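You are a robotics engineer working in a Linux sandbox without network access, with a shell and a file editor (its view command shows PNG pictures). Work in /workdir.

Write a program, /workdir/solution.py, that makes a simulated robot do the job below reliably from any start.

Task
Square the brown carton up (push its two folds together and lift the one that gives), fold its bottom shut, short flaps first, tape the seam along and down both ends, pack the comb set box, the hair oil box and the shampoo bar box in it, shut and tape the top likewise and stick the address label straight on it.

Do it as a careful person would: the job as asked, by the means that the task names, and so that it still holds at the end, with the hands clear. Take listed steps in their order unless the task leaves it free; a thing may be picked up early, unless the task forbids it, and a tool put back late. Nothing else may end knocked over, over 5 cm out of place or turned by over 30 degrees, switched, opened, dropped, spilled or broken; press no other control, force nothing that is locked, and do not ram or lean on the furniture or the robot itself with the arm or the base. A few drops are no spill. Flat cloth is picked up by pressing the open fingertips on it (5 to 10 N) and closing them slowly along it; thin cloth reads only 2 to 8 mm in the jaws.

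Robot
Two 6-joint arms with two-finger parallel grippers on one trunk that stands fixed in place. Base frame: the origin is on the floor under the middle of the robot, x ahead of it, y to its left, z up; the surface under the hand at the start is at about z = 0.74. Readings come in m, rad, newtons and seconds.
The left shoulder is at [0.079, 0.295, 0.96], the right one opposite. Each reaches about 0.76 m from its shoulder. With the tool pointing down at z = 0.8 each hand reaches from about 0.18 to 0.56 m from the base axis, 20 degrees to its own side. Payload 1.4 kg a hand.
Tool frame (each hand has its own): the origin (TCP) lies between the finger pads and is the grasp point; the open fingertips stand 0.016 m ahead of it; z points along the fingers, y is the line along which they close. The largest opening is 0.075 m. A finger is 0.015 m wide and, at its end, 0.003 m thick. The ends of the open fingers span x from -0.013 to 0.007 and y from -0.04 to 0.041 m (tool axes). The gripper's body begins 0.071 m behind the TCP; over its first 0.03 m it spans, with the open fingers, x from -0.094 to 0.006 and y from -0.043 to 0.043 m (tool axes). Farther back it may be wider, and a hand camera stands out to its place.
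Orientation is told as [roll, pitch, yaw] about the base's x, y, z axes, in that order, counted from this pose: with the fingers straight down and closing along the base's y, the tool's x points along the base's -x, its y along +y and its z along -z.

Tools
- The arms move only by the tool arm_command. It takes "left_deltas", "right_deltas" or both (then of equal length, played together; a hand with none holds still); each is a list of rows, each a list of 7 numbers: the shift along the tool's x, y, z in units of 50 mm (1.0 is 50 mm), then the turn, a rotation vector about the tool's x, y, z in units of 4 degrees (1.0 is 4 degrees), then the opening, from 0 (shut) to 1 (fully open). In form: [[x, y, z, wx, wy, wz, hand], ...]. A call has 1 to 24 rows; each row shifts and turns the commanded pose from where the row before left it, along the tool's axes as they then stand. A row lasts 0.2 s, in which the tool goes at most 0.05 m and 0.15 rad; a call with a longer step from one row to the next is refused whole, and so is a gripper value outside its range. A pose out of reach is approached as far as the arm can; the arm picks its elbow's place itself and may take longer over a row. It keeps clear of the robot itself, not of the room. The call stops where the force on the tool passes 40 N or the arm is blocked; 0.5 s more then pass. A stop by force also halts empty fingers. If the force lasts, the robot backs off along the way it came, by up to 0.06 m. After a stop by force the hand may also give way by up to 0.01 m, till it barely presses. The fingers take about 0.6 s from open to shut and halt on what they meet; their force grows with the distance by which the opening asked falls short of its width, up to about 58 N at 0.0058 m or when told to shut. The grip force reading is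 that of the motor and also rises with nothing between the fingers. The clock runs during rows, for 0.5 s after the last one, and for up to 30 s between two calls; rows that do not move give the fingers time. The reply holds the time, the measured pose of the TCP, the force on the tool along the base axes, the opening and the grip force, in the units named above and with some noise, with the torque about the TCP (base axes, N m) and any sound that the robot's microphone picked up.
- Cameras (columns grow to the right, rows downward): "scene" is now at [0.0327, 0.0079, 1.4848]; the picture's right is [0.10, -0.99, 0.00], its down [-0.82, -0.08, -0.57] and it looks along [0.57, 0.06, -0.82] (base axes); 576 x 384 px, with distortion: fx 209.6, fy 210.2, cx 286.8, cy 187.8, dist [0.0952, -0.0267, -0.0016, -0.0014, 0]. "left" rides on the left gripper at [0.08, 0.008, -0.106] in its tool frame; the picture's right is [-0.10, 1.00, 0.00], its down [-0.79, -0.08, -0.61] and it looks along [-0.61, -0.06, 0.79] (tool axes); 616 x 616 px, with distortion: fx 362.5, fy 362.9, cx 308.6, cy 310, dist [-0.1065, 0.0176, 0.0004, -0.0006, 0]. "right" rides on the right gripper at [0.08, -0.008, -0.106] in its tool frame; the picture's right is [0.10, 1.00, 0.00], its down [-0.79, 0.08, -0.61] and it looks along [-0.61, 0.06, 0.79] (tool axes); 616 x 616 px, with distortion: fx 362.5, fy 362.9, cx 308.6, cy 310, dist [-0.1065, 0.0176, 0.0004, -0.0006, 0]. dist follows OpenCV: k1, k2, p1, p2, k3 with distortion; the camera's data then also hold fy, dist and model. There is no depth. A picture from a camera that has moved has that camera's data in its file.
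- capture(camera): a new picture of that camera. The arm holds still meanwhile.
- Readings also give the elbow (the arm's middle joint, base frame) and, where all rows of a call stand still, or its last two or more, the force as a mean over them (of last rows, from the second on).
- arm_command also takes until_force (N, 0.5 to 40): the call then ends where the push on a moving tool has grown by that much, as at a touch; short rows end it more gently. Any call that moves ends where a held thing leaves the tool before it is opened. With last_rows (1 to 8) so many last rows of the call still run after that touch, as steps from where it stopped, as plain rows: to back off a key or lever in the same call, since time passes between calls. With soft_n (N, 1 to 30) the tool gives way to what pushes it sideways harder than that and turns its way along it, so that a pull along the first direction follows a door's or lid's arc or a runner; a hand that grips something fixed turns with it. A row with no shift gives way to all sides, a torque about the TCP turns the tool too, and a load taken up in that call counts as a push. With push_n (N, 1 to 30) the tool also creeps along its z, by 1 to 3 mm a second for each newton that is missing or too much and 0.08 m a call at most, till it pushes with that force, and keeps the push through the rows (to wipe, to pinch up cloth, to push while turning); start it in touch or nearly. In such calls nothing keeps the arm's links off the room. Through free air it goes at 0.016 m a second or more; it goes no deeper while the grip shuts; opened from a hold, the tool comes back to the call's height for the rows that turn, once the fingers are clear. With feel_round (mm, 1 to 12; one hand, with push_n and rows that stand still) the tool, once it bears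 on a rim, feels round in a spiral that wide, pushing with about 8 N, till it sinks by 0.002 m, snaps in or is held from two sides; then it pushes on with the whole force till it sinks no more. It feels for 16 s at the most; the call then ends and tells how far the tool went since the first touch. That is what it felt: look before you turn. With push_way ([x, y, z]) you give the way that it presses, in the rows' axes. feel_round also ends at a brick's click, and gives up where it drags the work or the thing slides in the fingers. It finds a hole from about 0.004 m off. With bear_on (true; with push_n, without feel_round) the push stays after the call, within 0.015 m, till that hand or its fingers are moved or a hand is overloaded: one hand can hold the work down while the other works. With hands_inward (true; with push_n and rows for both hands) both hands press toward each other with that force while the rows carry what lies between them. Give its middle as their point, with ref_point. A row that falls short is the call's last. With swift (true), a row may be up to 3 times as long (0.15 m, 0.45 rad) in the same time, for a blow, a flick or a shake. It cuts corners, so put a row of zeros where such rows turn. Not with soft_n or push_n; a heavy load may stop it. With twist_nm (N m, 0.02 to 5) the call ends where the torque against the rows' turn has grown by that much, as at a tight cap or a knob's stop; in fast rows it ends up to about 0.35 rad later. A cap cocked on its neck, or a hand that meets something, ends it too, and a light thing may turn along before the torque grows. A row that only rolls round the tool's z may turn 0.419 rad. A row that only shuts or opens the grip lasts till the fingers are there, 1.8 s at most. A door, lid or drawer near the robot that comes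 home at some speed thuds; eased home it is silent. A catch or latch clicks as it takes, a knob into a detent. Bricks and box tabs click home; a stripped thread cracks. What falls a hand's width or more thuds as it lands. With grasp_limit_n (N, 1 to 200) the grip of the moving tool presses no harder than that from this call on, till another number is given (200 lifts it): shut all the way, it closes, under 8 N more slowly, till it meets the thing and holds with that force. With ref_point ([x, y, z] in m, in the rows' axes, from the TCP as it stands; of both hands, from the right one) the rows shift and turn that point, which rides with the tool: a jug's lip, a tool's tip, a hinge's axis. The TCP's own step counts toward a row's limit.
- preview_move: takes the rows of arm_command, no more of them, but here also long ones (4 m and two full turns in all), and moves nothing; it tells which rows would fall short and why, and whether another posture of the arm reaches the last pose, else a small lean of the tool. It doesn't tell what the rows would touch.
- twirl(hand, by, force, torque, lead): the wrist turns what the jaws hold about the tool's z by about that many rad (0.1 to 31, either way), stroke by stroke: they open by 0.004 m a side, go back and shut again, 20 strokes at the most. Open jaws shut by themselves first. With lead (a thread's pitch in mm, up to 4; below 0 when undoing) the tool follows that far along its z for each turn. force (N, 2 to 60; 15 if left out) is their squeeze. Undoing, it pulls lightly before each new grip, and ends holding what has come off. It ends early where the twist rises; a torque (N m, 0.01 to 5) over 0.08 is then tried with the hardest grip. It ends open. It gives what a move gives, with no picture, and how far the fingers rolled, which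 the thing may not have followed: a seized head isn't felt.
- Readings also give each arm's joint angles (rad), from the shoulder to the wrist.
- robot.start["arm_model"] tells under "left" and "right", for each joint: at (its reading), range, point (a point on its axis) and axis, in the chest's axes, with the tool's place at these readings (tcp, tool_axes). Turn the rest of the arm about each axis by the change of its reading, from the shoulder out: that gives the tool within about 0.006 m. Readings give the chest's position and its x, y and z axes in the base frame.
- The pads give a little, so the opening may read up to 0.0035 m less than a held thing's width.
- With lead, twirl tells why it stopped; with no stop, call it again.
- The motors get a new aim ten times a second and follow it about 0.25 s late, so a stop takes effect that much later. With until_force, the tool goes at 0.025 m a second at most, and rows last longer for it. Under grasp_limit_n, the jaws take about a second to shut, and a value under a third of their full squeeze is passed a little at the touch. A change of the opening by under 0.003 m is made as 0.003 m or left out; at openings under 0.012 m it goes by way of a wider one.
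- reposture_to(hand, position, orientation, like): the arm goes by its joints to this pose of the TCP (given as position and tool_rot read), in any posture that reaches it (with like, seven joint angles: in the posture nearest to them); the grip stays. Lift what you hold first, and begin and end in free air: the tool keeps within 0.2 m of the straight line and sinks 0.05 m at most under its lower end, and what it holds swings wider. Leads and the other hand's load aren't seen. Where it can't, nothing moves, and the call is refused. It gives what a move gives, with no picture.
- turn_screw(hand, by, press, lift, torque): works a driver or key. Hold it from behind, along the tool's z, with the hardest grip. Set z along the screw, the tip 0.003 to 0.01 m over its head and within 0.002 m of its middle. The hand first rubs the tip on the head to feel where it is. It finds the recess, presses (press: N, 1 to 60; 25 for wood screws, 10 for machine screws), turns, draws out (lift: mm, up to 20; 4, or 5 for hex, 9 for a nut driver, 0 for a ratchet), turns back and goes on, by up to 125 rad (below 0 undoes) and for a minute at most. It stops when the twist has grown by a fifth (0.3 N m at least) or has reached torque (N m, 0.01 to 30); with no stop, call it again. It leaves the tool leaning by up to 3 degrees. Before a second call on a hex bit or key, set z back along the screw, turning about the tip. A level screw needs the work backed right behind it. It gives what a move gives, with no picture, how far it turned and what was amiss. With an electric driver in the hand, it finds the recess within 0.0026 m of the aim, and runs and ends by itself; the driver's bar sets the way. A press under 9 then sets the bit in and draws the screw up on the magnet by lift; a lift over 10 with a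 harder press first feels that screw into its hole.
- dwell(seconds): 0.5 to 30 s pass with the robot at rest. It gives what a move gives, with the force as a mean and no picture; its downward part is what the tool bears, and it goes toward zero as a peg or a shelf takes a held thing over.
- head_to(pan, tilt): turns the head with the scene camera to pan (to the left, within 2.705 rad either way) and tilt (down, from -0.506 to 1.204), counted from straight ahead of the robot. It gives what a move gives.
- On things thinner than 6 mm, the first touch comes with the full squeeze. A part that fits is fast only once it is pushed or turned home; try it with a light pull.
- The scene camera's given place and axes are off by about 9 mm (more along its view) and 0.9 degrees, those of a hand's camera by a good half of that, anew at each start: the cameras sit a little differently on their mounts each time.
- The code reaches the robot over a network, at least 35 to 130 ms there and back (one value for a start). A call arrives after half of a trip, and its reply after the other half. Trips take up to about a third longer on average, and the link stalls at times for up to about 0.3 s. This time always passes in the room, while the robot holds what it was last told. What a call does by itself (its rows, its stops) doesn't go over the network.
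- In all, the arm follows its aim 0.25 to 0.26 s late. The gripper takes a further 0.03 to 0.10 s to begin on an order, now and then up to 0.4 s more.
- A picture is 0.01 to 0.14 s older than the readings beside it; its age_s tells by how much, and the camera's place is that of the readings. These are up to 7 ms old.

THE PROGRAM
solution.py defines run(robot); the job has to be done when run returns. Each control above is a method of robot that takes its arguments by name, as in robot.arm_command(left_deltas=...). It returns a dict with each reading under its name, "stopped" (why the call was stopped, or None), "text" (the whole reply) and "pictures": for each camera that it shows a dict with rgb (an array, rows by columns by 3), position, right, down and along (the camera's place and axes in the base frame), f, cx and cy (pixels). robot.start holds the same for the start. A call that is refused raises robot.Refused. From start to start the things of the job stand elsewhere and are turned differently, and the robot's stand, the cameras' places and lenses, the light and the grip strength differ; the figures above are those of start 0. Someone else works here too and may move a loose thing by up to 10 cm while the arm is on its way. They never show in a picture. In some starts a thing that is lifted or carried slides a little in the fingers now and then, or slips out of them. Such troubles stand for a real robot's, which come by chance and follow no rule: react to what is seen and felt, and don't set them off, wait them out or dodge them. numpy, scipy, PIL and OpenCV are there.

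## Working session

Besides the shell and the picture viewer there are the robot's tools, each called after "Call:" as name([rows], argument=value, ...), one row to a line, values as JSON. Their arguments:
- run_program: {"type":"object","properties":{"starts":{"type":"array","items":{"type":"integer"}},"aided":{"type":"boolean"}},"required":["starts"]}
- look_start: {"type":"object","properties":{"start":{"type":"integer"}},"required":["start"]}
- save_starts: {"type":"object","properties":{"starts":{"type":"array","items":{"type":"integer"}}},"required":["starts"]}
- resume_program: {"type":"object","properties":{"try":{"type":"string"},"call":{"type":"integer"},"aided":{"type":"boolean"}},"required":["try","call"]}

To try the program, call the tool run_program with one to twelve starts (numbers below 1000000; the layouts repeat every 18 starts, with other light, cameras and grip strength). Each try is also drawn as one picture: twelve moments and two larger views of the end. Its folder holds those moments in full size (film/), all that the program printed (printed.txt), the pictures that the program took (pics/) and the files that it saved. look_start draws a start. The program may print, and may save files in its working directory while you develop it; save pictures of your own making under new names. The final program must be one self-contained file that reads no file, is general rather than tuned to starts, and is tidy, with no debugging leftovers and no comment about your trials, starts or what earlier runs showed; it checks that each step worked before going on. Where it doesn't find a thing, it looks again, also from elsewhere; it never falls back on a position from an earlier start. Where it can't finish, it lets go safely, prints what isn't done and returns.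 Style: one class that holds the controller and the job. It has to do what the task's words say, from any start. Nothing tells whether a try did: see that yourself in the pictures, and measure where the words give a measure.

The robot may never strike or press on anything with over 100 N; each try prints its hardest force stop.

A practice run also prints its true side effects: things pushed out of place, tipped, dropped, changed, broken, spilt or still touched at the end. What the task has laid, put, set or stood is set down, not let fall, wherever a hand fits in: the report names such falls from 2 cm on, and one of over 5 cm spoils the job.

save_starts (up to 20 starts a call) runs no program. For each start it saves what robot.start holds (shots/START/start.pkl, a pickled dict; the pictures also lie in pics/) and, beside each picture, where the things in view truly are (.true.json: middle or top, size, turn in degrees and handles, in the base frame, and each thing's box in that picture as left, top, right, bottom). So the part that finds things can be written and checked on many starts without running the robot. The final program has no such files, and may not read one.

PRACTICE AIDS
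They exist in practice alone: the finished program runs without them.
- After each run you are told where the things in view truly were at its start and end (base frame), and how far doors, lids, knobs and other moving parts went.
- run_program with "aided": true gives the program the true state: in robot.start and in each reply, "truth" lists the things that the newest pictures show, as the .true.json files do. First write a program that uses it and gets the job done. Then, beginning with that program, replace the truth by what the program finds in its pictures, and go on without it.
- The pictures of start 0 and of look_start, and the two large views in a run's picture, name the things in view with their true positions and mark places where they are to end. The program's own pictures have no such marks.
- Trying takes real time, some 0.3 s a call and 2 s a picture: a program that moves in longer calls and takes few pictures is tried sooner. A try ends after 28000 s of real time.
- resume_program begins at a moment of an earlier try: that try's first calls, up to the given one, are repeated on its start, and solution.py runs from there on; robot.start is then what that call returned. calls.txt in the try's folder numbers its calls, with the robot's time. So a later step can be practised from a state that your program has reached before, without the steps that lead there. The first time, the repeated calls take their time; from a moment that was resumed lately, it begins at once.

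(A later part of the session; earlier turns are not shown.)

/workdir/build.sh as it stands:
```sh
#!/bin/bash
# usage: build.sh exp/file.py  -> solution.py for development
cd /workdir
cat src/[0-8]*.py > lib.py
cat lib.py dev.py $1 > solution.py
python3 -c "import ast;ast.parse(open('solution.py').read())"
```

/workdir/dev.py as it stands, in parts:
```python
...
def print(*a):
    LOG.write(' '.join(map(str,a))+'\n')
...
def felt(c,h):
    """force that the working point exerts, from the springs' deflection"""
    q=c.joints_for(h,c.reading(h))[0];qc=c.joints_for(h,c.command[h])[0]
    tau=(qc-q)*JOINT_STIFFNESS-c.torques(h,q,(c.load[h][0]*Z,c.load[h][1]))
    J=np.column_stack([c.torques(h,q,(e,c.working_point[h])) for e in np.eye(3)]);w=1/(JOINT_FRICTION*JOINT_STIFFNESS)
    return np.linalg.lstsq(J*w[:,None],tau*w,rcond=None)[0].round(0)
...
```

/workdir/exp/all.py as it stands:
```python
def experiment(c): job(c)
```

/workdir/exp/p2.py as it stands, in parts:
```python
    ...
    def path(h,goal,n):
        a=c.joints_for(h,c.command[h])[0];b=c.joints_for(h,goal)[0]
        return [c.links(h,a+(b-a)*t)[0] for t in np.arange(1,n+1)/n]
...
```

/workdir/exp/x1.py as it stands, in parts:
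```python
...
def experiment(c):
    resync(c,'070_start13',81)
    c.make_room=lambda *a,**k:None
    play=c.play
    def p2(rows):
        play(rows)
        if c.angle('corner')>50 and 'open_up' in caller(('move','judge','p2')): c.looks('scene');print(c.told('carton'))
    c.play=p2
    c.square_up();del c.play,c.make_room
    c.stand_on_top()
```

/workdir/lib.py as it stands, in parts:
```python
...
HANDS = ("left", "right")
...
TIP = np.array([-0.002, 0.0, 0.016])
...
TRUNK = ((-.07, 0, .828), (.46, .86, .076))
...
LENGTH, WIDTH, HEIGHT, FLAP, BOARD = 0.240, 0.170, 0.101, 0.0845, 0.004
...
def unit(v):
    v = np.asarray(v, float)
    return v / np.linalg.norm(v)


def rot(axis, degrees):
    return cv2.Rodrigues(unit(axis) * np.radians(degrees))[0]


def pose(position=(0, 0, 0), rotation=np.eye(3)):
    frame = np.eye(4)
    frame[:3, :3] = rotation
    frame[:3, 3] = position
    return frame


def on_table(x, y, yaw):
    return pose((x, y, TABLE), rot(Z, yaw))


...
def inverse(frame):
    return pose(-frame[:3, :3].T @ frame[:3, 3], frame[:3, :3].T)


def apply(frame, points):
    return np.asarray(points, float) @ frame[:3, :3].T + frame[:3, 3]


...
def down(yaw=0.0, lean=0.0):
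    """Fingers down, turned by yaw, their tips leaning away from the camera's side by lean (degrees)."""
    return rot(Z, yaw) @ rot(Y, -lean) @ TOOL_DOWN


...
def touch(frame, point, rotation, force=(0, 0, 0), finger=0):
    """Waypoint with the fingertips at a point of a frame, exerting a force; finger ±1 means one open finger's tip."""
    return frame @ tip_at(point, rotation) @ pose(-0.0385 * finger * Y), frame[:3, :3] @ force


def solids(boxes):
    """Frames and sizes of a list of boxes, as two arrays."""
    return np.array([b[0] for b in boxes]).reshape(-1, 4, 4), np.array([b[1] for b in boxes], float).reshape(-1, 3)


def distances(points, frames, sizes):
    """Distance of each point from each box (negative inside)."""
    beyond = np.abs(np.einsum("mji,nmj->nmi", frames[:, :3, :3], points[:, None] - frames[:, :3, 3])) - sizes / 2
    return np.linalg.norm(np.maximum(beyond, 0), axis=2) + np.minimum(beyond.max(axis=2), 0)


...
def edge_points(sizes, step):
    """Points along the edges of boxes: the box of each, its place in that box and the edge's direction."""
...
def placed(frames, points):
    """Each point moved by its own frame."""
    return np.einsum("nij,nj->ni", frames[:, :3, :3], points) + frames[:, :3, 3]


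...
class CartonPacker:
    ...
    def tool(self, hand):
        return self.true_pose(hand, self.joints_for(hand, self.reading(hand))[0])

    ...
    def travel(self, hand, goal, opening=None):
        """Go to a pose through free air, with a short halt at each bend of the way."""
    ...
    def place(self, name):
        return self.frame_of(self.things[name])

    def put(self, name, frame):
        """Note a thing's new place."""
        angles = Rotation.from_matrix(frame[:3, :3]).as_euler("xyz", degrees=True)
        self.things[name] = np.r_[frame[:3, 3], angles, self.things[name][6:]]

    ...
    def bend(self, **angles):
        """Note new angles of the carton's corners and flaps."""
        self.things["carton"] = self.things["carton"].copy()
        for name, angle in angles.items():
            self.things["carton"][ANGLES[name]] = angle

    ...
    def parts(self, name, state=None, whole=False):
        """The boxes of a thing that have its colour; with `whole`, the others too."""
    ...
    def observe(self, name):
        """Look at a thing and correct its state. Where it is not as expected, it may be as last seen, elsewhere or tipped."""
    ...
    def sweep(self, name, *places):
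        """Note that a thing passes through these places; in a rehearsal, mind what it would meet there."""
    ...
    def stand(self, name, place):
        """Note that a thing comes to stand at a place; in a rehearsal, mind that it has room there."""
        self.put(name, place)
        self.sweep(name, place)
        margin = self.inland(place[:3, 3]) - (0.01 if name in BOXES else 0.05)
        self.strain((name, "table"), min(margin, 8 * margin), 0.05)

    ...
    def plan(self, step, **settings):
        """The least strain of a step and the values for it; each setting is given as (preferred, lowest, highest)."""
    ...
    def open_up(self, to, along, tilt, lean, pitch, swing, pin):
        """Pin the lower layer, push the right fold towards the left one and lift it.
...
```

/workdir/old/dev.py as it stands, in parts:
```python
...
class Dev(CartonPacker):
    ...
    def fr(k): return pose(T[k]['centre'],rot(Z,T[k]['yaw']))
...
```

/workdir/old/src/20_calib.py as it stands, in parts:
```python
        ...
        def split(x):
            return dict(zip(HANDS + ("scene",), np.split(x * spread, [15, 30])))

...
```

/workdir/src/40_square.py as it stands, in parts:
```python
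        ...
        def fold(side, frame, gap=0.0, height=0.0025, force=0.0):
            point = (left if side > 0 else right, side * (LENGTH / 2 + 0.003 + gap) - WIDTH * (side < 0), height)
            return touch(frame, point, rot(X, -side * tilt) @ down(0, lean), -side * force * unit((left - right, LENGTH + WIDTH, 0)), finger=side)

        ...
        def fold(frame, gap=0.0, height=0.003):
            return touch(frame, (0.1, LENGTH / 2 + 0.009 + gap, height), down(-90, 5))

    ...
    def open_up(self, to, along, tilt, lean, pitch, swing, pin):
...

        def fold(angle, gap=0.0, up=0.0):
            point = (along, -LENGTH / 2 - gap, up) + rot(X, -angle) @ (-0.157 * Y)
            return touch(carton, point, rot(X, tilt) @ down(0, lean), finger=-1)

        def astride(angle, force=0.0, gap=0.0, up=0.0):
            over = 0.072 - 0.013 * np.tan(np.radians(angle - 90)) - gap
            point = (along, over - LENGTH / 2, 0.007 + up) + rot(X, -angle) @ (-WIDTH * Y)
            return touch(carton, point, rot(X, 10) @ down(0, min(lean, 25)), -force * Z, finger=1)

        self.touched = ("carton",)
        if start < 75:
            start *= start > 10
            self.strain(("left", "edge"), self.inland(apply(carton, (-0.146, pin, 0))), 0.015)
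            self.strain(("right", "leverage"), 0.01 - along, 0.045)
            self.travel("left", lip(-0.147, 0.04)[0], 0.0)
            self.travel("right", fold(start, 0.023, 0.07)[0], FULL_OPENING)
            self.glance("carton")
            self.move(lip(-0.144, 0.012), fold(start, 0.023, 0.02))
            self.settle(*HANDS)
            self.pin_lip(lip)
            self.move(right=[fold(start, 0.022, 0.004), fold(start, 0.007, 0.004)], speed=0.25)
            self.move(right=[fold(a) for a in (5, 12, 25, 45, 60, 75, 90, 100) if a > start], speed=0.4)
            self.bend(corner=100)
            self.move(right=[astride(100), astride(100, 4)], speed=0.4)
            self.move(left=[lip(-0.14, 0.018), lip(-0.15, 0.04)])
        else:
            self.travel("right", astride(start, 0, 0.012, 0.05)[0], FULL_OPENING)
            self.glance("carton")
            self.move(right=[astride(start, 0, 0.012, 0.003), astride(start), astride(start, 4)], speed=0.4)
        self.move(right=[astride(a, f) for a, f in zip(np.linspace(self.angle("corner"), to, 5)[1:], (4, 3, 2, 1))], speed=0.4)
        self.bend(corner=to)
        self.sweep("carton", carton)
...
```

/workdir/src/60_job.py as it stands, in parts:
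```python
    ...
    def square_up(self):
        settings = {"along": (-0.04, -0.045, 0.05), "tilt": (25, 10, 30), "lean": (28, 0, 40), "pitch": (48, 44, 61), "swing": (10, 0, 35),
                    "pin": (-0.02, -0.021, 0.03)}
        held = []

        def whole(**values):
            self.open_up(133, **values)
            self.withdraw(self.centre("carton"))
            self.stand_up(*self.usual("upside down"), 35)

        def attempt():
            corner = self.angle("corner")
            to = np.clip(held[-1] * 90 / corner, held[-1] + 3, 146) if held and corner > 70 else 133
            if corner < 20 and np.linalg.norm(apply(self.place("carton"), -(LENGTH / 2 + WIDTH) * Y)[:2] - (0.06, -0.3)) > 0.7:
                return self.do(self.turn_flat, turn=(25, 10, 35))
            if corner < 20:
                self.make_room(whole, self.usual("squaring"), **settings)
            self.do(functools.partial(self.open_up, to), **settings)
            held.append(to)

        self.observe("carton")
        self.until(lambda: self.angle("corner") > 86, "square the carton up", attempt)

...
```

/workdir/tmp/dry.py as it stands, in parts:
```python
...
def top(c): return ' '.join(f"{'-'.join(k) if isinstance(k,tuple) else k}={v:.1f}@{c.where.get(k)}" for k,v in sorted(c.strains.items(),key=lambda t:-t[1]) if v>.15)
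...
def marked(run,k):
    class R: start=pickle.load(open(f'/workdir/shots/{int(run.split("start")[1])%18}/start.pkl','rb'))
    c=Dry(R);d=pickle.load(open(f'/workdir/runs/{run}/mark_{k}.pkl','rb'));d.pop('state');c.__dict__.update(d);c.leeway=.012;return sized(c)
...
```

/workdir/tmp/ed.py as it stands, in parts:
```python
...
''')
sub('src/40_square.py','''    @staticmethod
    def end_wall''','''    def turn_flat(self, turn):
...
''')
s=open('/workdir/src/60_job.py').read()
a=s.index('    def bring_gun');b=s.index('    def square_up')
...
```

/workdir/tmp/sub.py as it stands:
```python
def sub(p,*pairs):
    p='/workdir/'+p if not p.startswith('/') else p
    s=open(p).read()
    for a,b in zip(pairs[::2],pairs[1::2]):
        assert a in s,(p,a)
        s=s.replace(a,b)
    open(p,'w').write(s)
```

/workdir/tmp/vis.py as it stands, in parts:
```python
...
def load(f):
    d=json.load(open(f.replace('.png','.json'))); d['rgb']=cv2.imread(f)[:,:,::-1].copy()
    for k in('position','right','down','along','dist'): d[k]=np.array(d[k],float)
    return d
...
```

```bash
cd /workdir; cut -c1-190 runs/097*/log.txt | grep -v '^       \.'
```

```text
  SEE #106 p3 carton q [0.97] [ 0.386 -0.261] -32.2 [2. 0. 0. 0. 0.] TRUE W=2  off [-2.  2.] -0.2 tilt 0
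   #107 STOP experiment+11 None ["left hand out of reach, approached as far as the arm can: row 17 (row 17: the arm would meet the robot's body; short by 0.01 m and 0.017 rad)"] {'left': 0.0
   #109 REGAIN left
in bw [   3. -170.   12.] 178 fb [-84.   3.   2.] -0 ft [103.  -5.   2.] 0 lw [11. 34.  9.] 2 | tip [-135.    2.   14.] [ -31. -291.    7.] [ 0.627  2.758 -3.   ] [  2.977  -2.853 -15.   ]
5 bw [   4. -170.   16.] 176 fb [-84.   3.   2.] -0 ft [104.  -4.   2.] 0 lw [12. 35. 11.] 4 | tip [-135.    2.   14.] [ -30. -288.   12.] [ 0.095  3.604 -2.   ] [  2.977  -2.853 -14.   ]
12 bw [   5. -167.   35.] 170 fb [-83.   4.   2.] -0 ft [104.  -3.   2.] 0 lw [12. 37. 20.] 10 | tip [-134.    2.   14.] [ -27. -285.   31.] [-0.438  4.451  0.   ] [  2.977  -2.853 -14.   ]
17 bw [   5. -163.   49.] 165 fb [-83.   4.   2.] -0 ft [105.  -2.   2.] 0 lw [12. 39. 27.] 15 | tip [-134.    2.   14.] [ -27. -281.   45.] [-1.503  6.143  1.   ] [  2.977  -2.853 -14.   ]
21 bw [   5. -161.   59.] 163 fb [-83.   5.   3.] 1 ft [105.  -1.   9.] 0 lw [11. 42. 34.] 17 | tip [-134.    3.   14.] [ -27. -278.   54.] [-1.503  6.143  1.   ] [  2.977  -2.853 -14.   ]
25 bw [   2. -158.   70.] 164 fb [-82.   6.   7.] 1 ft [105.   4.  32.] 0 lw [ 7. 44. 46.] 16 | tip [-133.    3.   13.] [ -26. -276.   62.] [-1.503  6.143  1.   ] [  2.977  -2.853 -14.   ]
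30 bw [  -4. -154.   87.] 165 fb [-81.   8.  13.] 1 ft [98. 11. 68.] 0 lw [ 0. 48. 65.] 15 | tip [-132.    4.   13.] [ -27. -272.   74.] [-1.189  7.522  2.   ] [  2.444  -2.006 -13.   ]
35 bw [  16. -133.   35.] 175 fb [-81.  36.  47.] 0 ft [105.  39.  22.] 0 lw [14. 72. 49.] 5 | tip [-133.    5.   11.] [ -37. -244.   92.] [0.314 1.379 2.   ] [  2.444  -2.006 -13.   ]
45 bw [  13. -132.   20.] 176 fb [-82.  37.  20.] 0 ft [105.  39.  24.] 1 lw [11. 72. 36.] 4 | tip [-133.    5.   11.] [ -38. -223.  114.] [0. 0. 0.] [  2.444  -2.006 -13.   ]
60 bw [  13. -132.   20.] 176 fb [-82.  37.  20.] 0 ft [105.  39.  24.] 1 lw [11. 72. 36.] 4 | tip [-133.    5.   11.] [ -32. -197.  138.] [-0.533  0.846 -1.   ] [  2.444  -2.006 -13.   ]
```

```bash
cd /workdir
cat > tmp/t19.py <<'EOF'
import sys;sys.path.insert(0,'/workdir/tmp');A=sys.argv[1:];sys.argv=['x']
from dry import *
def f(v): return ' '.join(f'{x:.3g}' for x in v.values())
for run,call,offs in eval(A[0]):
    c=marked(run,1);c.__dict__.update(pickle.load(open(f'/workdir/runs/{run}/obs_{call}.pkl','rb'))[0]);C=c.place('carton')
    for dx,dy,dyaw in offs:
      for along in eval(A[1]):
        G=C@pose((dx,dy,0),rot(Z,dyaw))
        settings = {"tilt": (25, 10, 30), "lean": (20, -30, 40), "pitch": (48, 44, 61), "swing": (10, -20, 35),"pin": (-0.02, -0.021, 0.03)}
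        def there(**v): c.stand('carton',G);c.open_up(133,along,**v)
        s2,v2=c.plan(there,**settings)
        print(run,(dx,dy,dyaw),along,f'open {s2:.1f}',f(v2),top(c)[:150])
EOF
(timeout 550 python3 -u tmp/t19.py "[('089_start125',106,[(0,0,0),(.05,0,0)])]" "(-.09,-.065)" > tmp/a.txt 2>&1 &  timeout 550 python3 -u tmp/t19.py "[('089_start110',122,[(0,0,0)]),('089_start116',122,[(0,0,0)]),('089_start118',119,[(0,0,0)]),('089_start111',101,[(0,0,0)])]" "(-.09,-.065)" > tmp/b.txt 2>&1; wait); cat tmp/a.txt tmp/b.txt
```

```text
089_start125 (0, 0, 0) -0.09 open 1.4 25.9 -15.3 56.7 35 0.0185 carton-shampoo bar box=0.8@open_up+41 carton-feeder=0.2@open_up+41 right-body=0.2@open_up+31
089_start125 (0, 0, 0) -0.065 open 1.1 28.3 -11.6 57.9 35 0.0152 carton-shampoo bar box=0.8@open_up+41 carton-feeder=0.2@open_up+41
089_start125 (0.05, 0, 0) -0.09 open 3.7 25.7 -10.7 52.1 20.2 -0.00989 carton-feeder=1.5@open_up+41 carton-gun=1.3@there+0 carton-shampoo bar box=0.8@open_up+41
089_start125 (0.05, 0, 0) -0.065 open 3.8 10.8 -9.89 50.7 27.8 -0.0151 carton-feeder=1.5@open_up+41 carton-gun=1.3@there+0 carton-shampoo bar box=0.8@open_up+41
089_start110 (0, 0, 0) -0.09 open 0.0 23.5 12.3 47.5 6.83 -0.021 
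089_start110 (0, 0, 0) -0.065 open 0.0 21.8 20 48 10 -0.021 
089_start116 (0, 0, 0) -0.09 open 0.1 19.4 3.31 55.1 -20 -0.0208 
089_start116 (0, 0, 0) -0.065 open 0.1 24.1 9.43 54.9 -20 -0.0207 
089_start118 (0, 0, 0) -0.09 open 0.2 24.9 -2.6 61 -20 -0.0202 
089_start118 (0, 0, 0) -0.065 open 0.2 26.4 3.86 60.7 -20 -0.0202 
089_start111 (0, 0, 0) -0.09 open 0.0 24.7 5.52 48.3 6.96 -0.021 
089_start111 (0, 0, 0) -0.065 open 0.0 22.9 9.86 50.1 8.57 -0.0192 
```

```bash
cd /workdir; cat > exp/x.py <<'EOF'
RESUME='089_start125 1'
def experiment(c):
    mv=c.move
    def show(tag=''):
        C=inverse(C0);c.call('capture',camera='scene')
        print(tag,*[f"{''.join(w[0] for w in n.split()[2:4])} {(apply(C,v['centre'])*1e3).round(0)} {v.get('now',0):.0f}" for n,v in sorted(c.truth.items()) if v['call']>=c.n and n.split()[2:4] in(['front','bottom'],['front','top'],['back','wall'],['right','bottom'],['back','bottom'])],'| tip',*[(apply(C,apply(c.tool(h),TIP+(0,-.0385*(h=='right'),0)))*1e3).round(0) for h in HANDS],C[:3,:3]@felt(c,'right'))
    def move(left=None,right=None,speed=1.0):
        if not c.rehearsing and isinstance(right,list) and speed==.4:
            for w in right: mv(right=w,speed=speed);show()
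            return
        return mv(left,right,speed)
    c.observe('carton');C0=c.place('carton')
    c.move=move
    c.open_up(133,-.09,25.9,-15.3,56.7,35,.0185)
    c.observe('carton')
EOF
./build.sh exp/x.py
```

```text
(no output)
```

Call:
resume_program(try="089_start125", call=100, aided=true)

```text
start 125: the program ran to its end; ended at 217 s after 76 calls; force stops 0; side effects: none; picture: runs/098_start125/film.png
truly, at the start (base frame, m): brown carton middle [0.388, -0.263, 0.742], turned -122.0 degrees; comb set box middle [0.536, 0.074, 0.753], turned -146.0 degrees; brown carton inside top [0.351, -0.239, 0.828], turned -122.0 degrees; hair oil box middle [0.519, -0.074, 0.76], turned -131.0 degrees; shampoo bar box middle [0.552, -0.155, 0.756], turned -151.0 degrees; address label middle [0.675, -0.161, 0.815], turned -138.0 degrees; brown carton back wall middle [0.297, -0.407, 0.752], turned to 178.0 degrees (shut 90.0, open 0.0); brown carton back bottom flap middle [0.218, -0.356, 0.752], turned to 0.0 degrees (shut 90.0, open 0.0); brown carton back top flap middle [0.377, -0.457, 0.752], turned to 0.0 degrees (shut 90.0, open 0.0); brown carton left wall middle [0.407, -0.233, 0.749], turned to 2.0 degrees (shut 90.0, open 0.0); brown carton front bottom flap middle [0.309, -0.213, 0.742], turned to 0.0 degrees (shut 90.0, open 0.0); brown carton front top flap middle [0.468, -0.313, 0.742], turned to 0.0 degrees (shut 90.0, open 0.0); brown carton left bottom flap middle [0.331, -0.185, 0.749], turned to 0.0 degrees (shut 90.0, open 0.0); brown carton left top flap middle [0.483, -0.282, 0.749], turned to 0.0 degrees (shut 90.0, open 0.0); red tape gun middle [0.113, -0.566, 0.769], turned -34.0 degrees; carton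 leaflet middle [0.585, -0.616, 0.873], turned -152.0 degrees
truly, at the end (base frame, m): brown carton middle [0.4, -0.265, 0.742], turned -123.0 degrees; comb set box middle [0.536, 0.074, 0.753], turned -146.0 degrees; brown carton inside top [0.363, -0.241, 0.829], turned -123.0 degrees; hair oil box middle [0.519, -0.074, 0.76], turned -131.0 degrees; shampoo bar box middle [0.552, -0.155, 0.756], turned -151.0 degrees; address label middle [0.675, -0.161, 0.815], turned -138.0 degrees; brown carton back bottom flap middle [0.229, -0.356, 0.752], turned to 0.1 degrees (shut 90.0, open 0.0); brown carton right bottom flap middle [0.213, -0.387, 0.745], turned to 0.2 degrees (shut 90.0, open 0.0); brown carton back wall middle [0.307, -0.407, 0.752], turned to 178.0 degrees (shut 90.0, open 0.0); brown carton front bottom flap middle [0.322, -0.214, 0.742], turned to -0.0 degrees (shut 90.0, open 0.0); brown carton left bottom flap middle [0.344, -0.186, 0.749], turned to 0.1 degrees (shut 90.0, open 0.0); brown carton left wall middle [0.419, -0.236, 0.749], turned to 2.0 degrees (shut 90.0, open 0.0); brown carton back top flap middle [0.386, -0.459, 0.751], turned to 0.3 degrees (shut 90.0, open 0.0); brown carton front top flap middle [0.479, -0.316, 0.742], turned to 0.1 degrees (shut 90.0, open 0.0); brown carton left top flap middle [0.495, -0.285, 0.748], turned to 0.2 degrees (shut 90.0, open 0.0); red tape gun middle [0.25, -0.679, 0.769], turned 39.0 degrees
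truly, parts that move: brown carton back wall turns from 90 (shut) to 0 (open) degrees: 178 at the start, 164.6 to 178 on the way, 178 at the end; brown carton back bottom flap turns from 90 (shut) to 0 (open) degrees: 0 at the start, 0 to 0.1 on the way, 0.1 at the end; brown carton back top flap turns from 90 (shut) to 0 (open) degrees: 0 at the start, 0 to 0.3 on the way, 0.3 at the end; brown carton left wall turns from 90 (shut) to 0 (open) degrees: 2 at the start, 2 to 15.4 on the way, 2 at the end; brown carton front bottom flap turns from 90 (shut) to 0 (open) degrees: 0 at the start, -0.4 to 0 on the way, -0 at the end; brown carton front top flap turns from 90 (shut) to 0 (open) degrees: 0 at the start, -0.2 to 0.1 on the way, 0.1 at the end; brown carton left bottom flap turns from 90 (shut) to 0 (open) degrees: 0 at the start, 0 to 0.1 on the way, 0.1 at the end; brown carton left top flap turns from 90 (shut) to 0 (open) degrees: 0 at the start, 0 to 0.2 on the way, 0.2 at the end
```

```bash
cd /workdir; cut -c1-200 runs/098*/log.txt | grep -v '^       \.'
```

```text
  SEE #106 p3 carton q [0.98] [ 0.386 -0.261] -32.1 [2. 0. 0. 0. 0.] TRUE W=2  off [-2.  2.] -0.1 tilt 0
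   #107 STOP open_up+24 None ["left hand out of reach, approached as far as the arm can: row 19 (row 19: the arm would meet the robot's body; short by 0.005 m and 0.017 rad)"] {'left': 0.008, 'right':
   #109 REGAIN left
    glance #114 p6 carton q [0.83] [ 0.386 -0.261] -32.1 [2. 0. 0. 0. 0.] TRUE W=2  off [-2.  2.] -0.1 tilt 0
 bb [ -92. -165.   15.] 0 bw [   2. -170.   15.] 177 fb [-83.   4.   2.] -0 ft [104.  -5.   2.] 0 rb [ -89. -201.    6.] 0 | tip [-134.   19.   14.] [ -92. -284.   12.] [-0.218  2.225  0.   ]
 bb [ -89. -163.   32.] 0 bw [   4. -167.   32.] 171 fb [-83.   5.   2.] -0 ft [105.  -4.   2.] 0 rb [ -87. -200.   15.] 1 | tip [-133.   19.   14.] [ -88. -282.   29.] [0.315 1.379 2.   ]
 bb [ -83. -161.   43.] 0 bw [  11. -162.   43.] 168 fb [-80.   6.   2.] -0 ft [108.   3.   2.] -0 rb [ -79. -198.   21.] 1 | tip [-132.   20.   13.] [ -81. -276.   60.] [0.629 2.758 3.   ]
 bb [ -83. -164.   12.] 0 bw [  10. -166.   12.] 178 fb [-80.   6.   2.] -0 ft [108.   3.   2.] 0 rb [ -80. -199.    5.] 0 | tip [-133.   20.   12.] [ -89. -232.  111.] [0. 0. 0.]
 bb [ -83. -164.   12.] 0 bw [  10. -166.   12.] 178 fb [-80.   6.   2.] -0 ft [108.   3.   2.] 0 rb [ -80. -199.    5.] 0 | tip [-133.   20.   12.] [ -89. -199.  136.] [-0.532  0.847  0.   ]
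 bb [ -83. -164.   12.] 0 bw [  10. -166.   12.] 178 fb [-80.   6.   2.] -0 ft [108.   3.   2.] 0 rb [ -80. -199.    5.] 0 | tip [-133.   20.   12.] [ -89. -161.  153.] [-0.532  0.847 -1.   ]
 bb [ -83. -164.   12.] 0 bw [  10. -166.   12.] 178 fb [-80.   6.   2.] -0 ft [108.   3.   2.] 0 rb [ -80. -199.    5.] 0 | tip [-133.   20.   12.] [ -89. -120.  158.] [0.847 0.532 0.   ]
 bb [ -83. -164.   12.] 0 bw [  10. -166.   12.] 178 fb [-80.   6.   2.] -0 rb [ -80. -199.    5.] 0 | tip [-133.   20.   12.] [-89. -93. 155.] [-1.064  1.693 -2.   ]
 bb [ -83. -164.   12.] 0 bw [  10. -166.   12.] 178 fb [-80.   6.   2.] -0 rb [ -80. -199.    5.] 0 | tip [-133.   20.   12.] [-90. -97. 161.] [-1.379  0.315 -2.   ]
 bb [ -83. -164.   12.] 0 bw [  10. -166.   12.] 178 fb [-80.   6.   2.] -0 rb [ -80. -199.    5.] 0 | tip [-133.   20.   12.] [-84. -99. 156.] [-1.379  0.315 -3.   ]
 bb [ -83. -164.   12.] 0 bw [  10. -166.   12.] 178 fb [-80.   6.   2.] -0 ft [108.   3.   2.] 0 rb [ -80. -199.    5.] 0 | tip [-153.   20.   36.] [-83. -77. 148.] [-0.532  0.847 -2.   ]
 bb [ -83. -164.   12.] 0 bw [  10. -166.   12.] 178 fb [-80.   6.   2.] -0 rb [ -80. -199.    5.] 0 | tip [-153.   20.   36.] [-85. -56. 141.] [-0.532  0.847 -1.   ]
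 bb [ -83. -164.   12.] 0 bw [  10. -166.   12.] 178 fb [-80.   6.   2.] -0 rb [ -80. -199.    5.] 0 | tip [-153.   20.   36.] [-86. -37. 130.] [-0.532  0.847 -1.   ]
 bb [ -83. -164.   12.] 0 bw [  10. -166.   12.] 178 fb [-80.   6.   2.] -0 rb [ -80. -199.    5.] 0 | tip [-153.   20.   36.] [-88. -20. 116.] [-0.532  0.847 -1.   ]
 bb [ -83. -164.   12.] 0 bw [  10. -166.   12.] 178 fb [-80.   6.   2.] -0 rb [ -80. -199.    5.] 0 | tip [-154.   20.   36.] [-91. -20. 119.] [0. 0. 1.]
 bb [ -83. -164.   12.] 0 bw [  10. -166.   12.] 178 fb [-80.   6.   2.] -0 rb [ -80. -199.    5.] 0 | tip [-154.   20.   36.] [-92. -45. 139.] [ 0.532 -0.847  1.   ]
 bb [ -83. -164.   12.] 0 bw [  10. -166.   12.] 178 fb [-80.   6.   2.] -0 rb [ -80. -199.    5.] 0 | tip [-154.   20.   36.] [-92. -69. 154.] [ 0.532 -0.847  1.   ]
 bb [ -83. -164.   12.] 0 bw [  10. -166.   12.] 178 fb [-80.   6.   2.] -0 rb [ -80. -199.    5.] 0 | tip [-154.   20.   36.] [-92. -98. 163.] [ 0.532 -0.847  2.   ]
 bb [ -83. -164.   12.] 0 bw [  10. -166.   12.] 178 fb [-80.   6.   2.] -0 ft [108.   3.   2.] 0 rb [ -80. -199.    5.] 0 | tip [-154.   20.   36.] [ -92. -139.  173.] [ 0.532 -0.847  2.   ]
 bb [ -83. -164.   12.] 0 bw [  10. -166.   12.] 178 fb [-80.   6.   2.] -0 ft [108.   3.   2.] 0 rb [ -80. -199.    5.] 0 | tip [-154.   20.   36.] [ -90. -149.  214.] [ 1.379 -0.315  3.   ]
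  SEE #176 p29 carton q [0.15, 0.95] [ 0.398 -0.263] -33.1 [2. 0. 0. 0. 0.] TRUE W=2  off [-2.  2.] -0.1 tilt 0
```

```bash
cd /workdir; python3 - <<'EOF'
import sys;sys.path.insert(0,'tmp')
from sub import sub
sub('src/40_square.py','''        def fold(angle, gap=0.0, up=0.0):
            point = (along, -LENGTH / 2 - gap, up) + rot(X, -angle) @ (-0.157 * Y)
            return touch(carton, point, rot(X, tilt) @ down(0, lean), finger=-1)
''','''        def fold(angle, gap=0.0, up=0.0):
            point = (along, -LENGTH / 2 - gap, up) + rot(X, -angle) @ (-0.157 * Y)
            squeeze = np.interp(angle, (0, 12, 25, 60), (0, 4, 4, 0)) * (gap == 0) * unit((-0.133 - along, 0.29 + pin, 0))
            return touch(carton, point, rot(X, tilt) @ down(0, lean), squeeze, finger=-1)
''','(5, 12, 25, 45, 60, 75, 90, 100)','(5, 12, 25, 35, 45, 60, 75, 90, 100)')
EOF
sed -i "s/in(\['front','bottom'\],\['front','top'\],\['back','wall'\],\['right','bottom'\],\['back','bottom'\])/in(['front','top'],['back','wall'],['right','bottom'])/" exp/x.py; ./build.sh exp/x.py
```

```text
(no output)
```

Call:
resume_program(try="089_start125", call=100, aided=true)

```text
start 125: the program ran to its end; ended at 166 s after 29 calls; force stops 0; side effects: post carton right bottom is still touched; post carton front bottom is still touched; picture: runs/099_start125/film.png
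truly, at the start (base frame, m): brown carton middle [0.388, -0.263, 0.742], turned -122.0 degrees; comb set box middle [0.536, 0.074, 0.753], turned -146.0 degrees; brown carton inside top [0.351, -0.239, 0.828], turned -122.0 degrees; hair oil box middle [0.519, -0.074, 0.76], turned -131.0 degrees; shampoo bar box middle [0.552, -0.155, 0.756], turned -151.0 degrees; address label middle [0.675, -0.161, 0.815], turned -138.0 degrees; brown carton back wall middle [0.297, -0.407, 0.752], turned to 178.0 degrees (shut 90.0, open 0.0); brown carton back bottom flap middle [0.218, -0.356, 0.752], turned to 0.0 degrees (shut 90.0, open 0.0); brown carton back top flap middle [0.377, -0.457, 0.752], turned to 0.0 degrees (shut 90.0, open 0.0); brown carton left wall middle [0.407, -0.233, 0.749], turned to 2.0 degrees (shut 90.0, open 0.0); brown carton front bottom flap middle [0.309, -0.213, 0.742], turned to 0.0 degrees (shut 90.0, open 0.0); brown carton front top flap middle [0.468, -0.313, 0.742], turned to 0.0 degrees (shut 90.0, open 0.0); brown carton left bottom flap middle [0.331, -0.185, 0.749], turned to 0.0 degrees (shut 90.0, open 0.0); brown carton left top flap middle [0.483, -0.282, 0.749], turned to 0.0 degrees (shut 90.0, open 0.0); red tape gun middle [0.113, -0.566, 0.769], turned -34.0 degrees; carton leaflet middle [0.585, -0.616, 0.873], turned -152.0 degrees
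truly, at the end (base frame, m): comb set box middle [0.536, 0.074, 0.753], turned -146.0 degrees; brown carton inside top [0.359, -0.241, 0.829], turned -124.0 degrees; hair oil box middle [0.519, -0.074, 0.76], turned -131.0 degrees; shampoo bar box middle [0.552, -0.155, 0.756], turned -151.0 degrees; address label middle [0.675, -0.161, 0.815], turned -138.0 degrees; brown carton front bottom flap middle [0.318, -0.213, 0.742], turned to -0.0 degrees (shut 90.0, open 0.0); brown carton left bottom flap middle [0.341, -0.186, 0.755], turned to -0.0 degrees (shut 90.0, open 0.0); brown carton right bottom flap middle [0.206, -0.384, 0.751], turned to 0.3 degrees (shut 90.0, open 0.0); brown carton back bottom flap middle [0.223, -0.353, 0.764], turned to 0.0 degrees (shut 90.0, open 0.0); brown carton right wall middle [0.28, -0.435, 0.751], turned to 6.2 degrees (shut 90.0, open 0.0); brown carton back wall middle [0.3, -0.405, 0.764], turned to 173.8 degrees (shut 90.0, open 0.0); brown carton left wall middle [0.416, -0.236, 0.755], turned to 6.2 degrees (shut 90.0, open 0.0); brown carton back top flap middle [0.378, -0.458, 0.764], turned to 0.0 degrees (shut 90.0, open 0.0); brown carton left top flap middle [0.49, -0.287, 0.755], turned to 0.0 degrees (shut 90.0, open 0.0); brown carton front top flap middle [0.473, -0.319, 0.742], turned to 0.0 degrees (shut 90.0, open 0.0); red tape gun middle [0.25, -0.679, 0.769], turned 39.0 degrees
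truly, parts that move: brown carton back wall turns from 90 (shut) to 0 (open) degrees: 178 at the start, 173.8 to 178 on the way, 173.8 at the end; brown carton back bottom flap turns from 90 (shut) to 0 (open) degrees: 0 at the start, 0 to 0 on the way, 0 at the end; brown carton back top flap turns from 90 (shut) to 0 (open) degrees: 0 at the start, 0 to 0 on the way, 0 at the end; brown carton left wall turns from 90 (shut) to 0 (open) degrees: 2 at the start, 2 to 6.2 on the way, 6.2 at the end; brown carton front bottom flap turns from 90 (shut) to 0 (open) degrees: 0 at the start, 0 to 0 on the way, -0 at the end; brown carton front top flap turns from 90 (shut) to 0 (open) degrees: 0 at the start, 0 to 0 on the way, 0 at the end; brown carton left bottom flap turns from 90 (shut) to 0 (open) degrees: 0 at the start, 0 to 0 on the way, -0 at the end; brown carton left top flap turns from 90 (shut) to 0 (open) degrees: 0 at the start, 0 to 0 on the way, 0 at the end
```

```bash
cd /workdir; cut -c1-200 runs/099*/log.txt | grep -v '^       \.' | awk 'NR<22 || /SEE/'
```

```text
  SEE #106 p3 carton q [0.98] [ 0.386 -0.261] -32.1 [2. 0. 0. 0. 0.] TRUE W=2  off [-2.  2.] -0.1 tilt 0
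   #107 STOP open_up+25 None ["left hand out of reach, approached as far as the arm can: row 19 (row 19: the arm would meet the robot's body; short by 0.005 m and 0.017 rad)"] {'left': 0.007, 'right':
   #109 REGAIN left
    glance #114 p6 carton q [0.88] [ 0.386 -0.261] -32.1 [2. 0. 0. 0. 0.] TRUE W=2  off [-2.  2.] -0.1 tilt 0
 bw [   3. -170.   16.] 176 ft [104.  -4.   2.] 0 rb [ -88. -201.    7.] 0 | tip [-134.   20.   14.] [ -89. -283.   13.] [-1.278  3.92  -1.   ]
   #129 STOP open_up+32 None ["right hand out of reach, approached as far as the arm can: row 2 (row 2: the arm would meet the robot's body; short by 0.003 m and 0.0 rad)"] {'left': 0.071, 'right': 0.
FAILED the arms were stopped (right hand out of reach, approached as far as the arm can: row 2 (row 2: the arm would meet the robot's body)
```

```bash
cd /workdir; python3 - <<'EOF'
import sys;sys.path.insert(0,'tmp')
from sub import sub
sub('src/40_square.py','"leverage"), 0.01 - along, 0.045)','"leverage"), -0.02 - along, 0.055)')
sub('src/60_job.py','''{"along": (-0.04, -0.045, 0.05), "tilt": (25, 10, 30), "lean": (28, 0, 40), "pitch": (48, 44, 61), "swing": (10, 0, 35),''',
'''{"along": (-0.08, -0.09, 0.05), "tilt": (26, 15, 32), "lean": (12, -25, 40), "pitch": (48, 44, 61), "swing": (5, -20, 35),''')
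sub('exp/x.py',"    c.open_up(133,-.09,25.9,-15.3,56.7,35,.0185)\n    c.observe('carton')\n","    c.square_up()\n")
EOF
./build.sh exp/x.py
```

```text
(no output)
```

Call:
resume_program(try="089_start125", call=100, aided=true)

```text
start 125: the program ran to its end; ended at 681 s after 344 calls; force stops 0; side effects: none; picture: runs/100_start125/film.png
truly, at the start (base frame, m): brown carton middle [0.388, -0.263, 0.742], turned -122.0 degrees; comb set box middle [0.536, 0.074, 0.753], turned -146.0 degrees; brown carton inside top [0.351, -0.239, 0.828], turned -122.0 degrees; hair oil box middle [0.519, -0.074, 0.76], turned -131.0 degrees; shampoo bar box middle [0.552, -0.155, 0.756], turned -151.0 degrees; address label middle [0.675, -0.161, 0.815], turned -138.0 degrees; brown carton back wall middle [0.297, -0.407, 0.752], turned to 178.0 degrees (shut 90.0, open 0.0); brown carton back bottom flap middle [0.218, -0.356, 0.752], turned to 0.0 degrees (shut 90.0, open 0.0); brown carton back top flap middle [0.377, -0.457, 0.752], turned to 0.0 degrees (shut 90.0, open 0.0); brown carton left wall middle [0.407, -0.233, 0.749], turned to 2.0 degrees (shut 90.0, open 0.0); brown carton front bottom flap middle [0.309, -0.213, 0.742], turned to 0.0 degrees (shut 90.0, open 0.0); brown carton front top flap middle [0.468, -0.313, 0.742], turned to 0.0 degrees (shut 90.0, open 0.0); brown carton left bottom flap middle [0.331, -0.185, 0.749], turned to 0.0 degrees (shut 90.0, open 0.0); brown carton left top flap middle [0.483, -0.282, 0.749], turned to 0.0 degrees (shut 90.0, open 0.0); red tape gun middle [0.113, -0.566, 0.769], turned -34.0 degrees; carton leaflet middle [0.585, -0.616, 0.873], turned -152.0 degrees
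truly, at the end (base frame, m): brown carton middle [0.433, -0.242, 0.761], turned -125.0 degrees; comb set box middle [0.536, 0.074, 0.753], turned -146.0 degrees; brown carton inside top [0.39, -0.224, 0.847], turned -125.0 degrees; hair oil box middle [0.522, -0.072, 0.76], turned -131.0 degrees; shampoo bar box middle [0.553, -0.155, 0.756], turned -150.0 degrees; address label middle [0.675, -0.161, 0.815], turned -138.0 degrees; brown carton back bottom flap middle [0.259, -0.329, 0.76], turned to -0.3 degrees (shut 90.0, open 0.0); brown carton right bottom flap middle [0.244, -0.359, 0.744], turned to 0.8 degrees (shut 90.0, open 0.0); brown carton back wall middle [0.337, -0.382, 0.761], turned to 174.3 degrees (shut 90.0, open 0.0); brown carton front bottom flap middle [0.356, -0.188, 0.76], turned to 0.4 degrees (shut 90.0, open 0.0); brown carton left bottom flap middle [0.378, -0.163, 0.777], turned to -0.0 degrees (shut 90.0, open 0.0); brown carton back top flap middle [0.414, -0.435, 0.762], turned to 0.7 degrees (shut 90.0, open 0.0); brown carton left wall middle [0.452, -0.214, 0.778], turned to 5.7 degrees (shut 90.0, open 0.0); brown carton front top flap middle [0.511, -0.295, 0.763], turned to -0.2 degrees (shut 90.0, open 0.0); brown carton left top flap middle [0.526, -0.265, 0.779], turned to 0.5 degrees (shut 90.0, open 0.0); red tape gun middle [0.25, -0.679, 0.769], turned 39.0 degrees
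truly, parts that move: brown carton back wall turns from 90 (shut) to 0 (open) degrees: 178 at the start, 163.1 to 178 on the way, 174.3 at the end; brown carton back bottom flap turns from 90 (shut) to 0 (open) degrees: 0 at the start, -2.3 to 2 on the way, -0.3 at the end; brown carton back top flap turns from 90 (shut) to 0 (open) degrees: 0 at the start, -0.3 to 3.1 on the way, 0.7 at the end; brown carton left wall turns from 90 (shut) to 0 (open) degrees: 2 at the start, 2 to 16.9 on the way, 5.7 at the end; brown carton front bottom flap turns from 90 (shut) to 0 (open) degrees: 0 at the start, -3.8 to 0.7 on the way, 0.4 at the end; brown carton front top flap turns from 90 (shut) to 0 (open) degrees: 0 at the start, -0.5 to 0 on the way, -0.2 at the end; brown carton left bottom flap turns from 90 (shut) to 0 (open) degrees: 0 at the start, -0.1 to 3.9 on the way, -0 at the end; brown carton left top flap turns from 90 (shut) to 0 (open) degrees: 0 at the start, 0 to 0.5 on the way, 0.5 at the end
```

```bash
cd /workdir; cut -c1-200 runs/100*/log.txt | grep -v '^       \.' | awk 'NR<26 || /SEE|DO|Tr/' | head -40
```

```text
  SEE #106 p3 carton q [0.98] [ 0.386 -0.261] -32.1 [2. 0. 0. 0. 0.] TRUE W=2  off [-2.  2.] -0.1 tilt 0
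  SEE #112 p6 carton q [0.99] [ 0.386 -0.261] -32.0 [2. 0. 0. 0. 0.] TRUE W=2  off [-2.  2.] -0.0 tilt 0
 DO #112 slide_flat 0.90 left=-0.048 right=0.0864 tilt=10 lean=34.2 x=0.425 y=-0.293 yaw=-43.3 right-body=0.5@slide_flat+18 right-gun=0.3@slide_flat+19
    glance #118 p9 carton q [0.84] [ 0.386 -0.261] -32.0 [2. 0. 0. 0. 0.] TRUE W=2  off [-2.  2.] -0.0 tilt 0
 bw [   5. -180.   15.] 178 ft [ 98. -10.   4.] 0 | tip [-43.  72.  21.] [  85. -296.   14.] [-2.02   6.994  0.   ]
 bw [   4. -181.   14.] 178 ft [ 98. -10.   6.] 0 | tip [-43.  72.  21.] [  83. -298.   14.] [-3.185  5.085  4.   ]
 bw [   1. -181.   13.] 178 ft [ 97. -12.   4.] 0 | tip [-43.  72.  21.] [  80. -299.   12.] [-2.654  4.238  3.   ]
 bw [  -0. -181.   13.] 178 ft [ 96. -12.   4.] 0 | tip [-43.  72.  21.] [  78. -300.   12.] [-2.123  3.39   2.   ]
 bw [  -1. -181.   13.] 178 ft [ 95. -13.   4.] 0 | tip [-43.  72.  21.] [  75. -302.   12.] [-1.276  3.921  2.   ]
 bw [  -1. -181.   11.] 178 ft [ 95. -13.   3.] 0 | tip [-43.  72.  21.] [  75. -302.    9.] [ 3.176  4.349 -7.   ]
  SEE #143 p18 carton q [0.97] [ 0.412 -0.283] -39.6 [2. 0. 0. 0. 0.] TRUE W=2  off [-2.  1.] 0.4 tilt 0
 DO #143 open_up(133,) 0.32 along=-0.0643 tilt=29.7 lean=-15 pitch=50.2 swing=26.7 pin=-0.0128 carton-shampoo bar box=0.2@open_up+42
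    glance #149 p21 carton q [0.8] [ 0.412 -0.283] -39.6 [2. 0. 0. 0. 0.] TRUE W=2  off [-2.  1.] 0.4 tilt 0
 bw [  16. -173.   15.] 177 ft [136. -20.   2.] 0 rb [ -79. -193.    7.] -0 | tip [-99.   0.  14.] [ -64. -280.   12.] [-0.959  5.299 -1.   ]
 bw [  18. -170.   31.] 172 ft [136. -18.   2.] 0 rb [ -77. -192.   14.] -0 | tip [-99.   1.  13.] [ -64. -276.   28.] [-0.111  5.83   2.   ]
 bw [  18. -161.   63.] 163 ft [137. -14.  16.] 0 rb [ -74. -187.   29.] -0 | tip [-98.   2.  14.] [ -61. -268.   57.] [0.42  4.982 4.   ]
 bw [   5. -144.  108.] 163 ft [124.  11. 101.] 0 rb [ -65. -179.   43.] -1 | tip [-96.   5.  13.] [ -57. -258.   83.] [0.42  4.982 4.   ]
 bw [  40. -141.   21.] 174 ft [147.  21.  20.] -0 rb [ -53. -166.    4.] 1 | tip [-97.   5.  11.] [ -63. -220.  113.] [0.848 0.531 1.   ]
 bw [  40. -141.   21.] 174 ft [147.  21.  20.] -0 rb [ -53. -166.    4.] 1 | tip [-97.   5.  11.] [ -57. -193.  136.] [0. 0. 1.]
 bw [  40. -141.   21.] 174 ft [147.  21.  20.] -0 rb [ -53. -166.    4.] 1 | tip [-97.   5.  11.] [ -51. -156.  151.] [0.848 0.531 1.   ]
 bw [  40. -141.   21.] 174 ft [147.  21.  20.] -0 rb [ -53. -166.    4.] 1 | tip [-97.   5.  11.] [ -46. -116.  157.] [0.848 0.531 0.   ]
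 bw [  40. -141.   21.] 174 ft [147.  21.  20.] -0 rb [ -53. -166.    4.] 1 | tip [-97.   5.  11.] [-42. -88. 154.] [-0.531  0.848 -1.   ]
 bw [  40. -141.   21.] 174 rb [ -53. -166.    4.] 1 | tip [-97.   5.  11.] [-44. -93. 161.] [-0.848 -0.531 -1.   ]
 bw [  40. -141.   21.] 174 rb [ -53. -166.    4.] 1 | tip [-97.   5.  11.] [-39. -95. 154.] [0. 0. 0.]
 bw [  40. -141.   21.] 174 ft [147.  21.  20.] -0 rb [ -53. -166.    4.] 1 | tip [-120.    4.   36.] [-35. -73. 147.] [0. 0. 0.]
  SEE #224 p51 carton q [0.1, 0.53, 0.0, 0.54, 0.0, 0.35, 0.11, 0.49, 0.06, 0.48, 0.09, 0.39, 0.13, 0.43, 0.12, 0.44, 0.19, 0.39] [ 0.412 -0.283] -39.6 [90.  0.  0.  0.  0.] TRUE W=6 rb=1 off [-36. -1
Trouble in trying to square the carton up: the carton is not to be found.
  SEE #234 p54 carton q [0.12, 0.56, 0.0, 0.55, 0.0, 0.4] [ 0.451 -0.264] -37.5 [1. 0. 0. 0. 0.] TRUE W=6 rb=1 off [3. 1.] -0.5 tilt 7
 DO #234 slide_flat 6.59 left=-0.09 right=0.0638 tilt=10 lean=22.1 x=0.4 y=-0.289 yaw=-36.3 left-hair oil box=3.0@slide_flat+16 carton-shampoo bar box=1.6@slide_flat+10 right-body=1.1@slide_flat+18 ri
  SEE #265 p66 carton q [0.98] [ 0.4   -0.266] -36.3 [2. 0. 0. 0. 0.] TRUE W=2 bb=-1 rb=1 off [-2.  2.] 0.7 tilt 0
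 DO #265 open_up(133,) 1.73 along=-0.0703 tilt=31.3 lean=-15.9 pitch=52.4 swing=35 pin=-0.00605 carton-shampoo bar box=1.0@open_up+42 carton-feeder=0.6@open_up+42
  SEE #334 p93 carton q [0.09, 0.57, 0.0, 0.58, 0.0, 0.34] [ 0.43  -0.242] -35.7 [2. 0. 0. 0. 0.] TRUE W=5 bb=-1 rb=1 off [2. 2.] -0.7 tilt 7
 DO #334 slide_flat 7.83 left=-0.09 right=0.0829 tilt=10 lean=17.9 x=0.395 y=-0.287 yaw=-41.8 carton-shampoo bar box=5.8@slide_flat+10 right-body=1.4@slide_flat+18 right-gun=0.7@slide_flat+19
  SEE #365 p105 carton q [0.96] [ 0.405 -0.263] -39.0 [2. 0. 0. 0. 0.] TRUE W=2 bb=-1 rb=1 off [-1.  2.] 0.0 tilt 0
 DO #365 open_up(133,) 2.48 along=-0.0562 tilt=31.7 lean=-16.8 pitch=52.8 swing=22 pin=0.00457 carton-shampoo bar box=1.0@open_up+42 carton-feeder=0.8@open_up+42 carton-hair oil box=0.4@open_up+42
  SEE #435 p132 carton q [0.13, 0.56, 0.0, 0.55, 0.0, 0.52] [ 0.436 -0.24 ] -34.6 [1. 0. 0. 0. 0.] TRUE W=6 bt=1 rb=1 off [3. 2.] 0.4 tilt 7
 DO #435 slide_flat 16.29 left=-0.0818 right=0.0774 tilt=10.1 lean=28.1 x=0.427 y=-0.297 yaw=-44.6 carton-shampoo bar box=15.8@slide_flat+10 left-hair oil box=0.2@slide_flat+19
Trouble in trying to square the carton up: there is no room for it.
  SEE #444 p135 carton q [0.58, 0.58, 0.46] [ 0.436 -0.241] -34.9 [1. 0. 0. 0. 0.] TRUE W=6 bt=1 rb=1 off [3. 1.] 0.1 tilt 7
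```

```bash
cd /workdir
python3 - <<'EOF'
import sys;sys.path.insert(0,'tmp')
from sub import sub
sub('src/40_square.py','"leverage"), -0.02 - along, 0.055)','"leverage"), 0.01 - along, 0.045)',
'''            squeeze = np.interp(angle, (0, 12, 25, 60), (0, 4, 4, 0)) * (gap == 0) * unit((-0.133 - along, 0.29 + pin, 0))
            return touch(carton, point, rot(X, tilt) @ down(0, lean), squeeze, finger=-1)
''','''            return touch(carton, point, rot(X, tilt) @ down(0, lean), finger=-1)
''','(5, 12, 25, 35, 45, 60, 75, 90, 100)','(5, 12, 25, 45, 60, 75, 90, 100)',
'''            self.bend(corner=100)
''','''            for corner in (22, 35, 100):
                self.bend(corner=corner)
                self.sweep("carton", carton)
''')
sub('src/60_job.py','''{"along": (-0.08, -0.09, 0.05), "tilt": (26, 15, 32), "lean": (12, -25, 40), "pitch": (48, 44, 61), "swing": (5, -20, 35),''',
'''{"along": (-0.04, -0.045, 0.05), "tilt": (25, 15, 30), "lean": (25, -10, 40), "pitch": (48, 44, 61), "swing": (8, -15, 35),''')
EOF
./build.sh exp/all.py; cat > tmp/t20.py <<'EOF'
import sys;sys.path.insert(0,'/workdir/tmp');A=sys.argv[1:];sys.argv=['x']
from dry import *
c=marked('089_start125',1)
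for g in((.386,-.261,-32.1),(.412,-.283,-39.6)):
    c.put('carton',on_table(*g))
    for a in(2,10,14,17,22,35,45):
        c.bend(corner=a);fr,sz=solids(c.parts('carton'));p,l,_=edge_points(sz,.005);print(a,round(1e3*distances(placed(fr[p],l),*solids([(pose(TRUNK[0]),TRUNK[1])])).min()),end='; ')
    print()
EOF
python3 tmp/t20.py; timeout 500 python3 -u tmp/dry.py 089_start125:1 3 0
```

```text
2 37; 10 13; 14 1; 17 -7; 22 -21; 35 -24; 45 -11; 
2 37; 10 13; 14 1; 17 -7; 22 -21; 35 -16; 45 -3; 
089_start125 1 [  0.386  -0.262 -32.402]
     station whole 4.28 [  0.435  -0.286 -35.902] carton-feeder=1.5@open_up+43 right-leverage=0.7@open_up+23 right-body=0.7@slide_flat+18 right-reach=0.4@stand_up+14 carton-hair oil box=0.3@open_up+43 carton-shampoo bar box=0.2@stand_up+10 carton-gun=0.2@slide_flat+10 269s
   slide_flat 0.31 {'left': -0.079, 'right': 0.09, 'tilt': 10.0, 'lean': 24.0, 'x': 0.434, 'y': -0.284, 'yaw': -36.0} carton-shampoo bar box=0.2@slide_flat+10 6s
   open_up(133,) 2.78 {'along': -0.003, 'tilt': 21.0, 'lean': 6.0, 'pitch': 50.0, 'swing': 20.0, 'pin': -0.019} carton-feeder=1.5@open_up+43 right-leverage=0.5@open_up+23 carton-hair oil box=0.4@open_up+43 11s
   stand_up 0.20 {'x': 0.365, 'y': -0.169, 'yaw': 5.0, 'swing': 30.0} carton-shampoo bar box=0.2@stand_up+10 1s
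   318s
```

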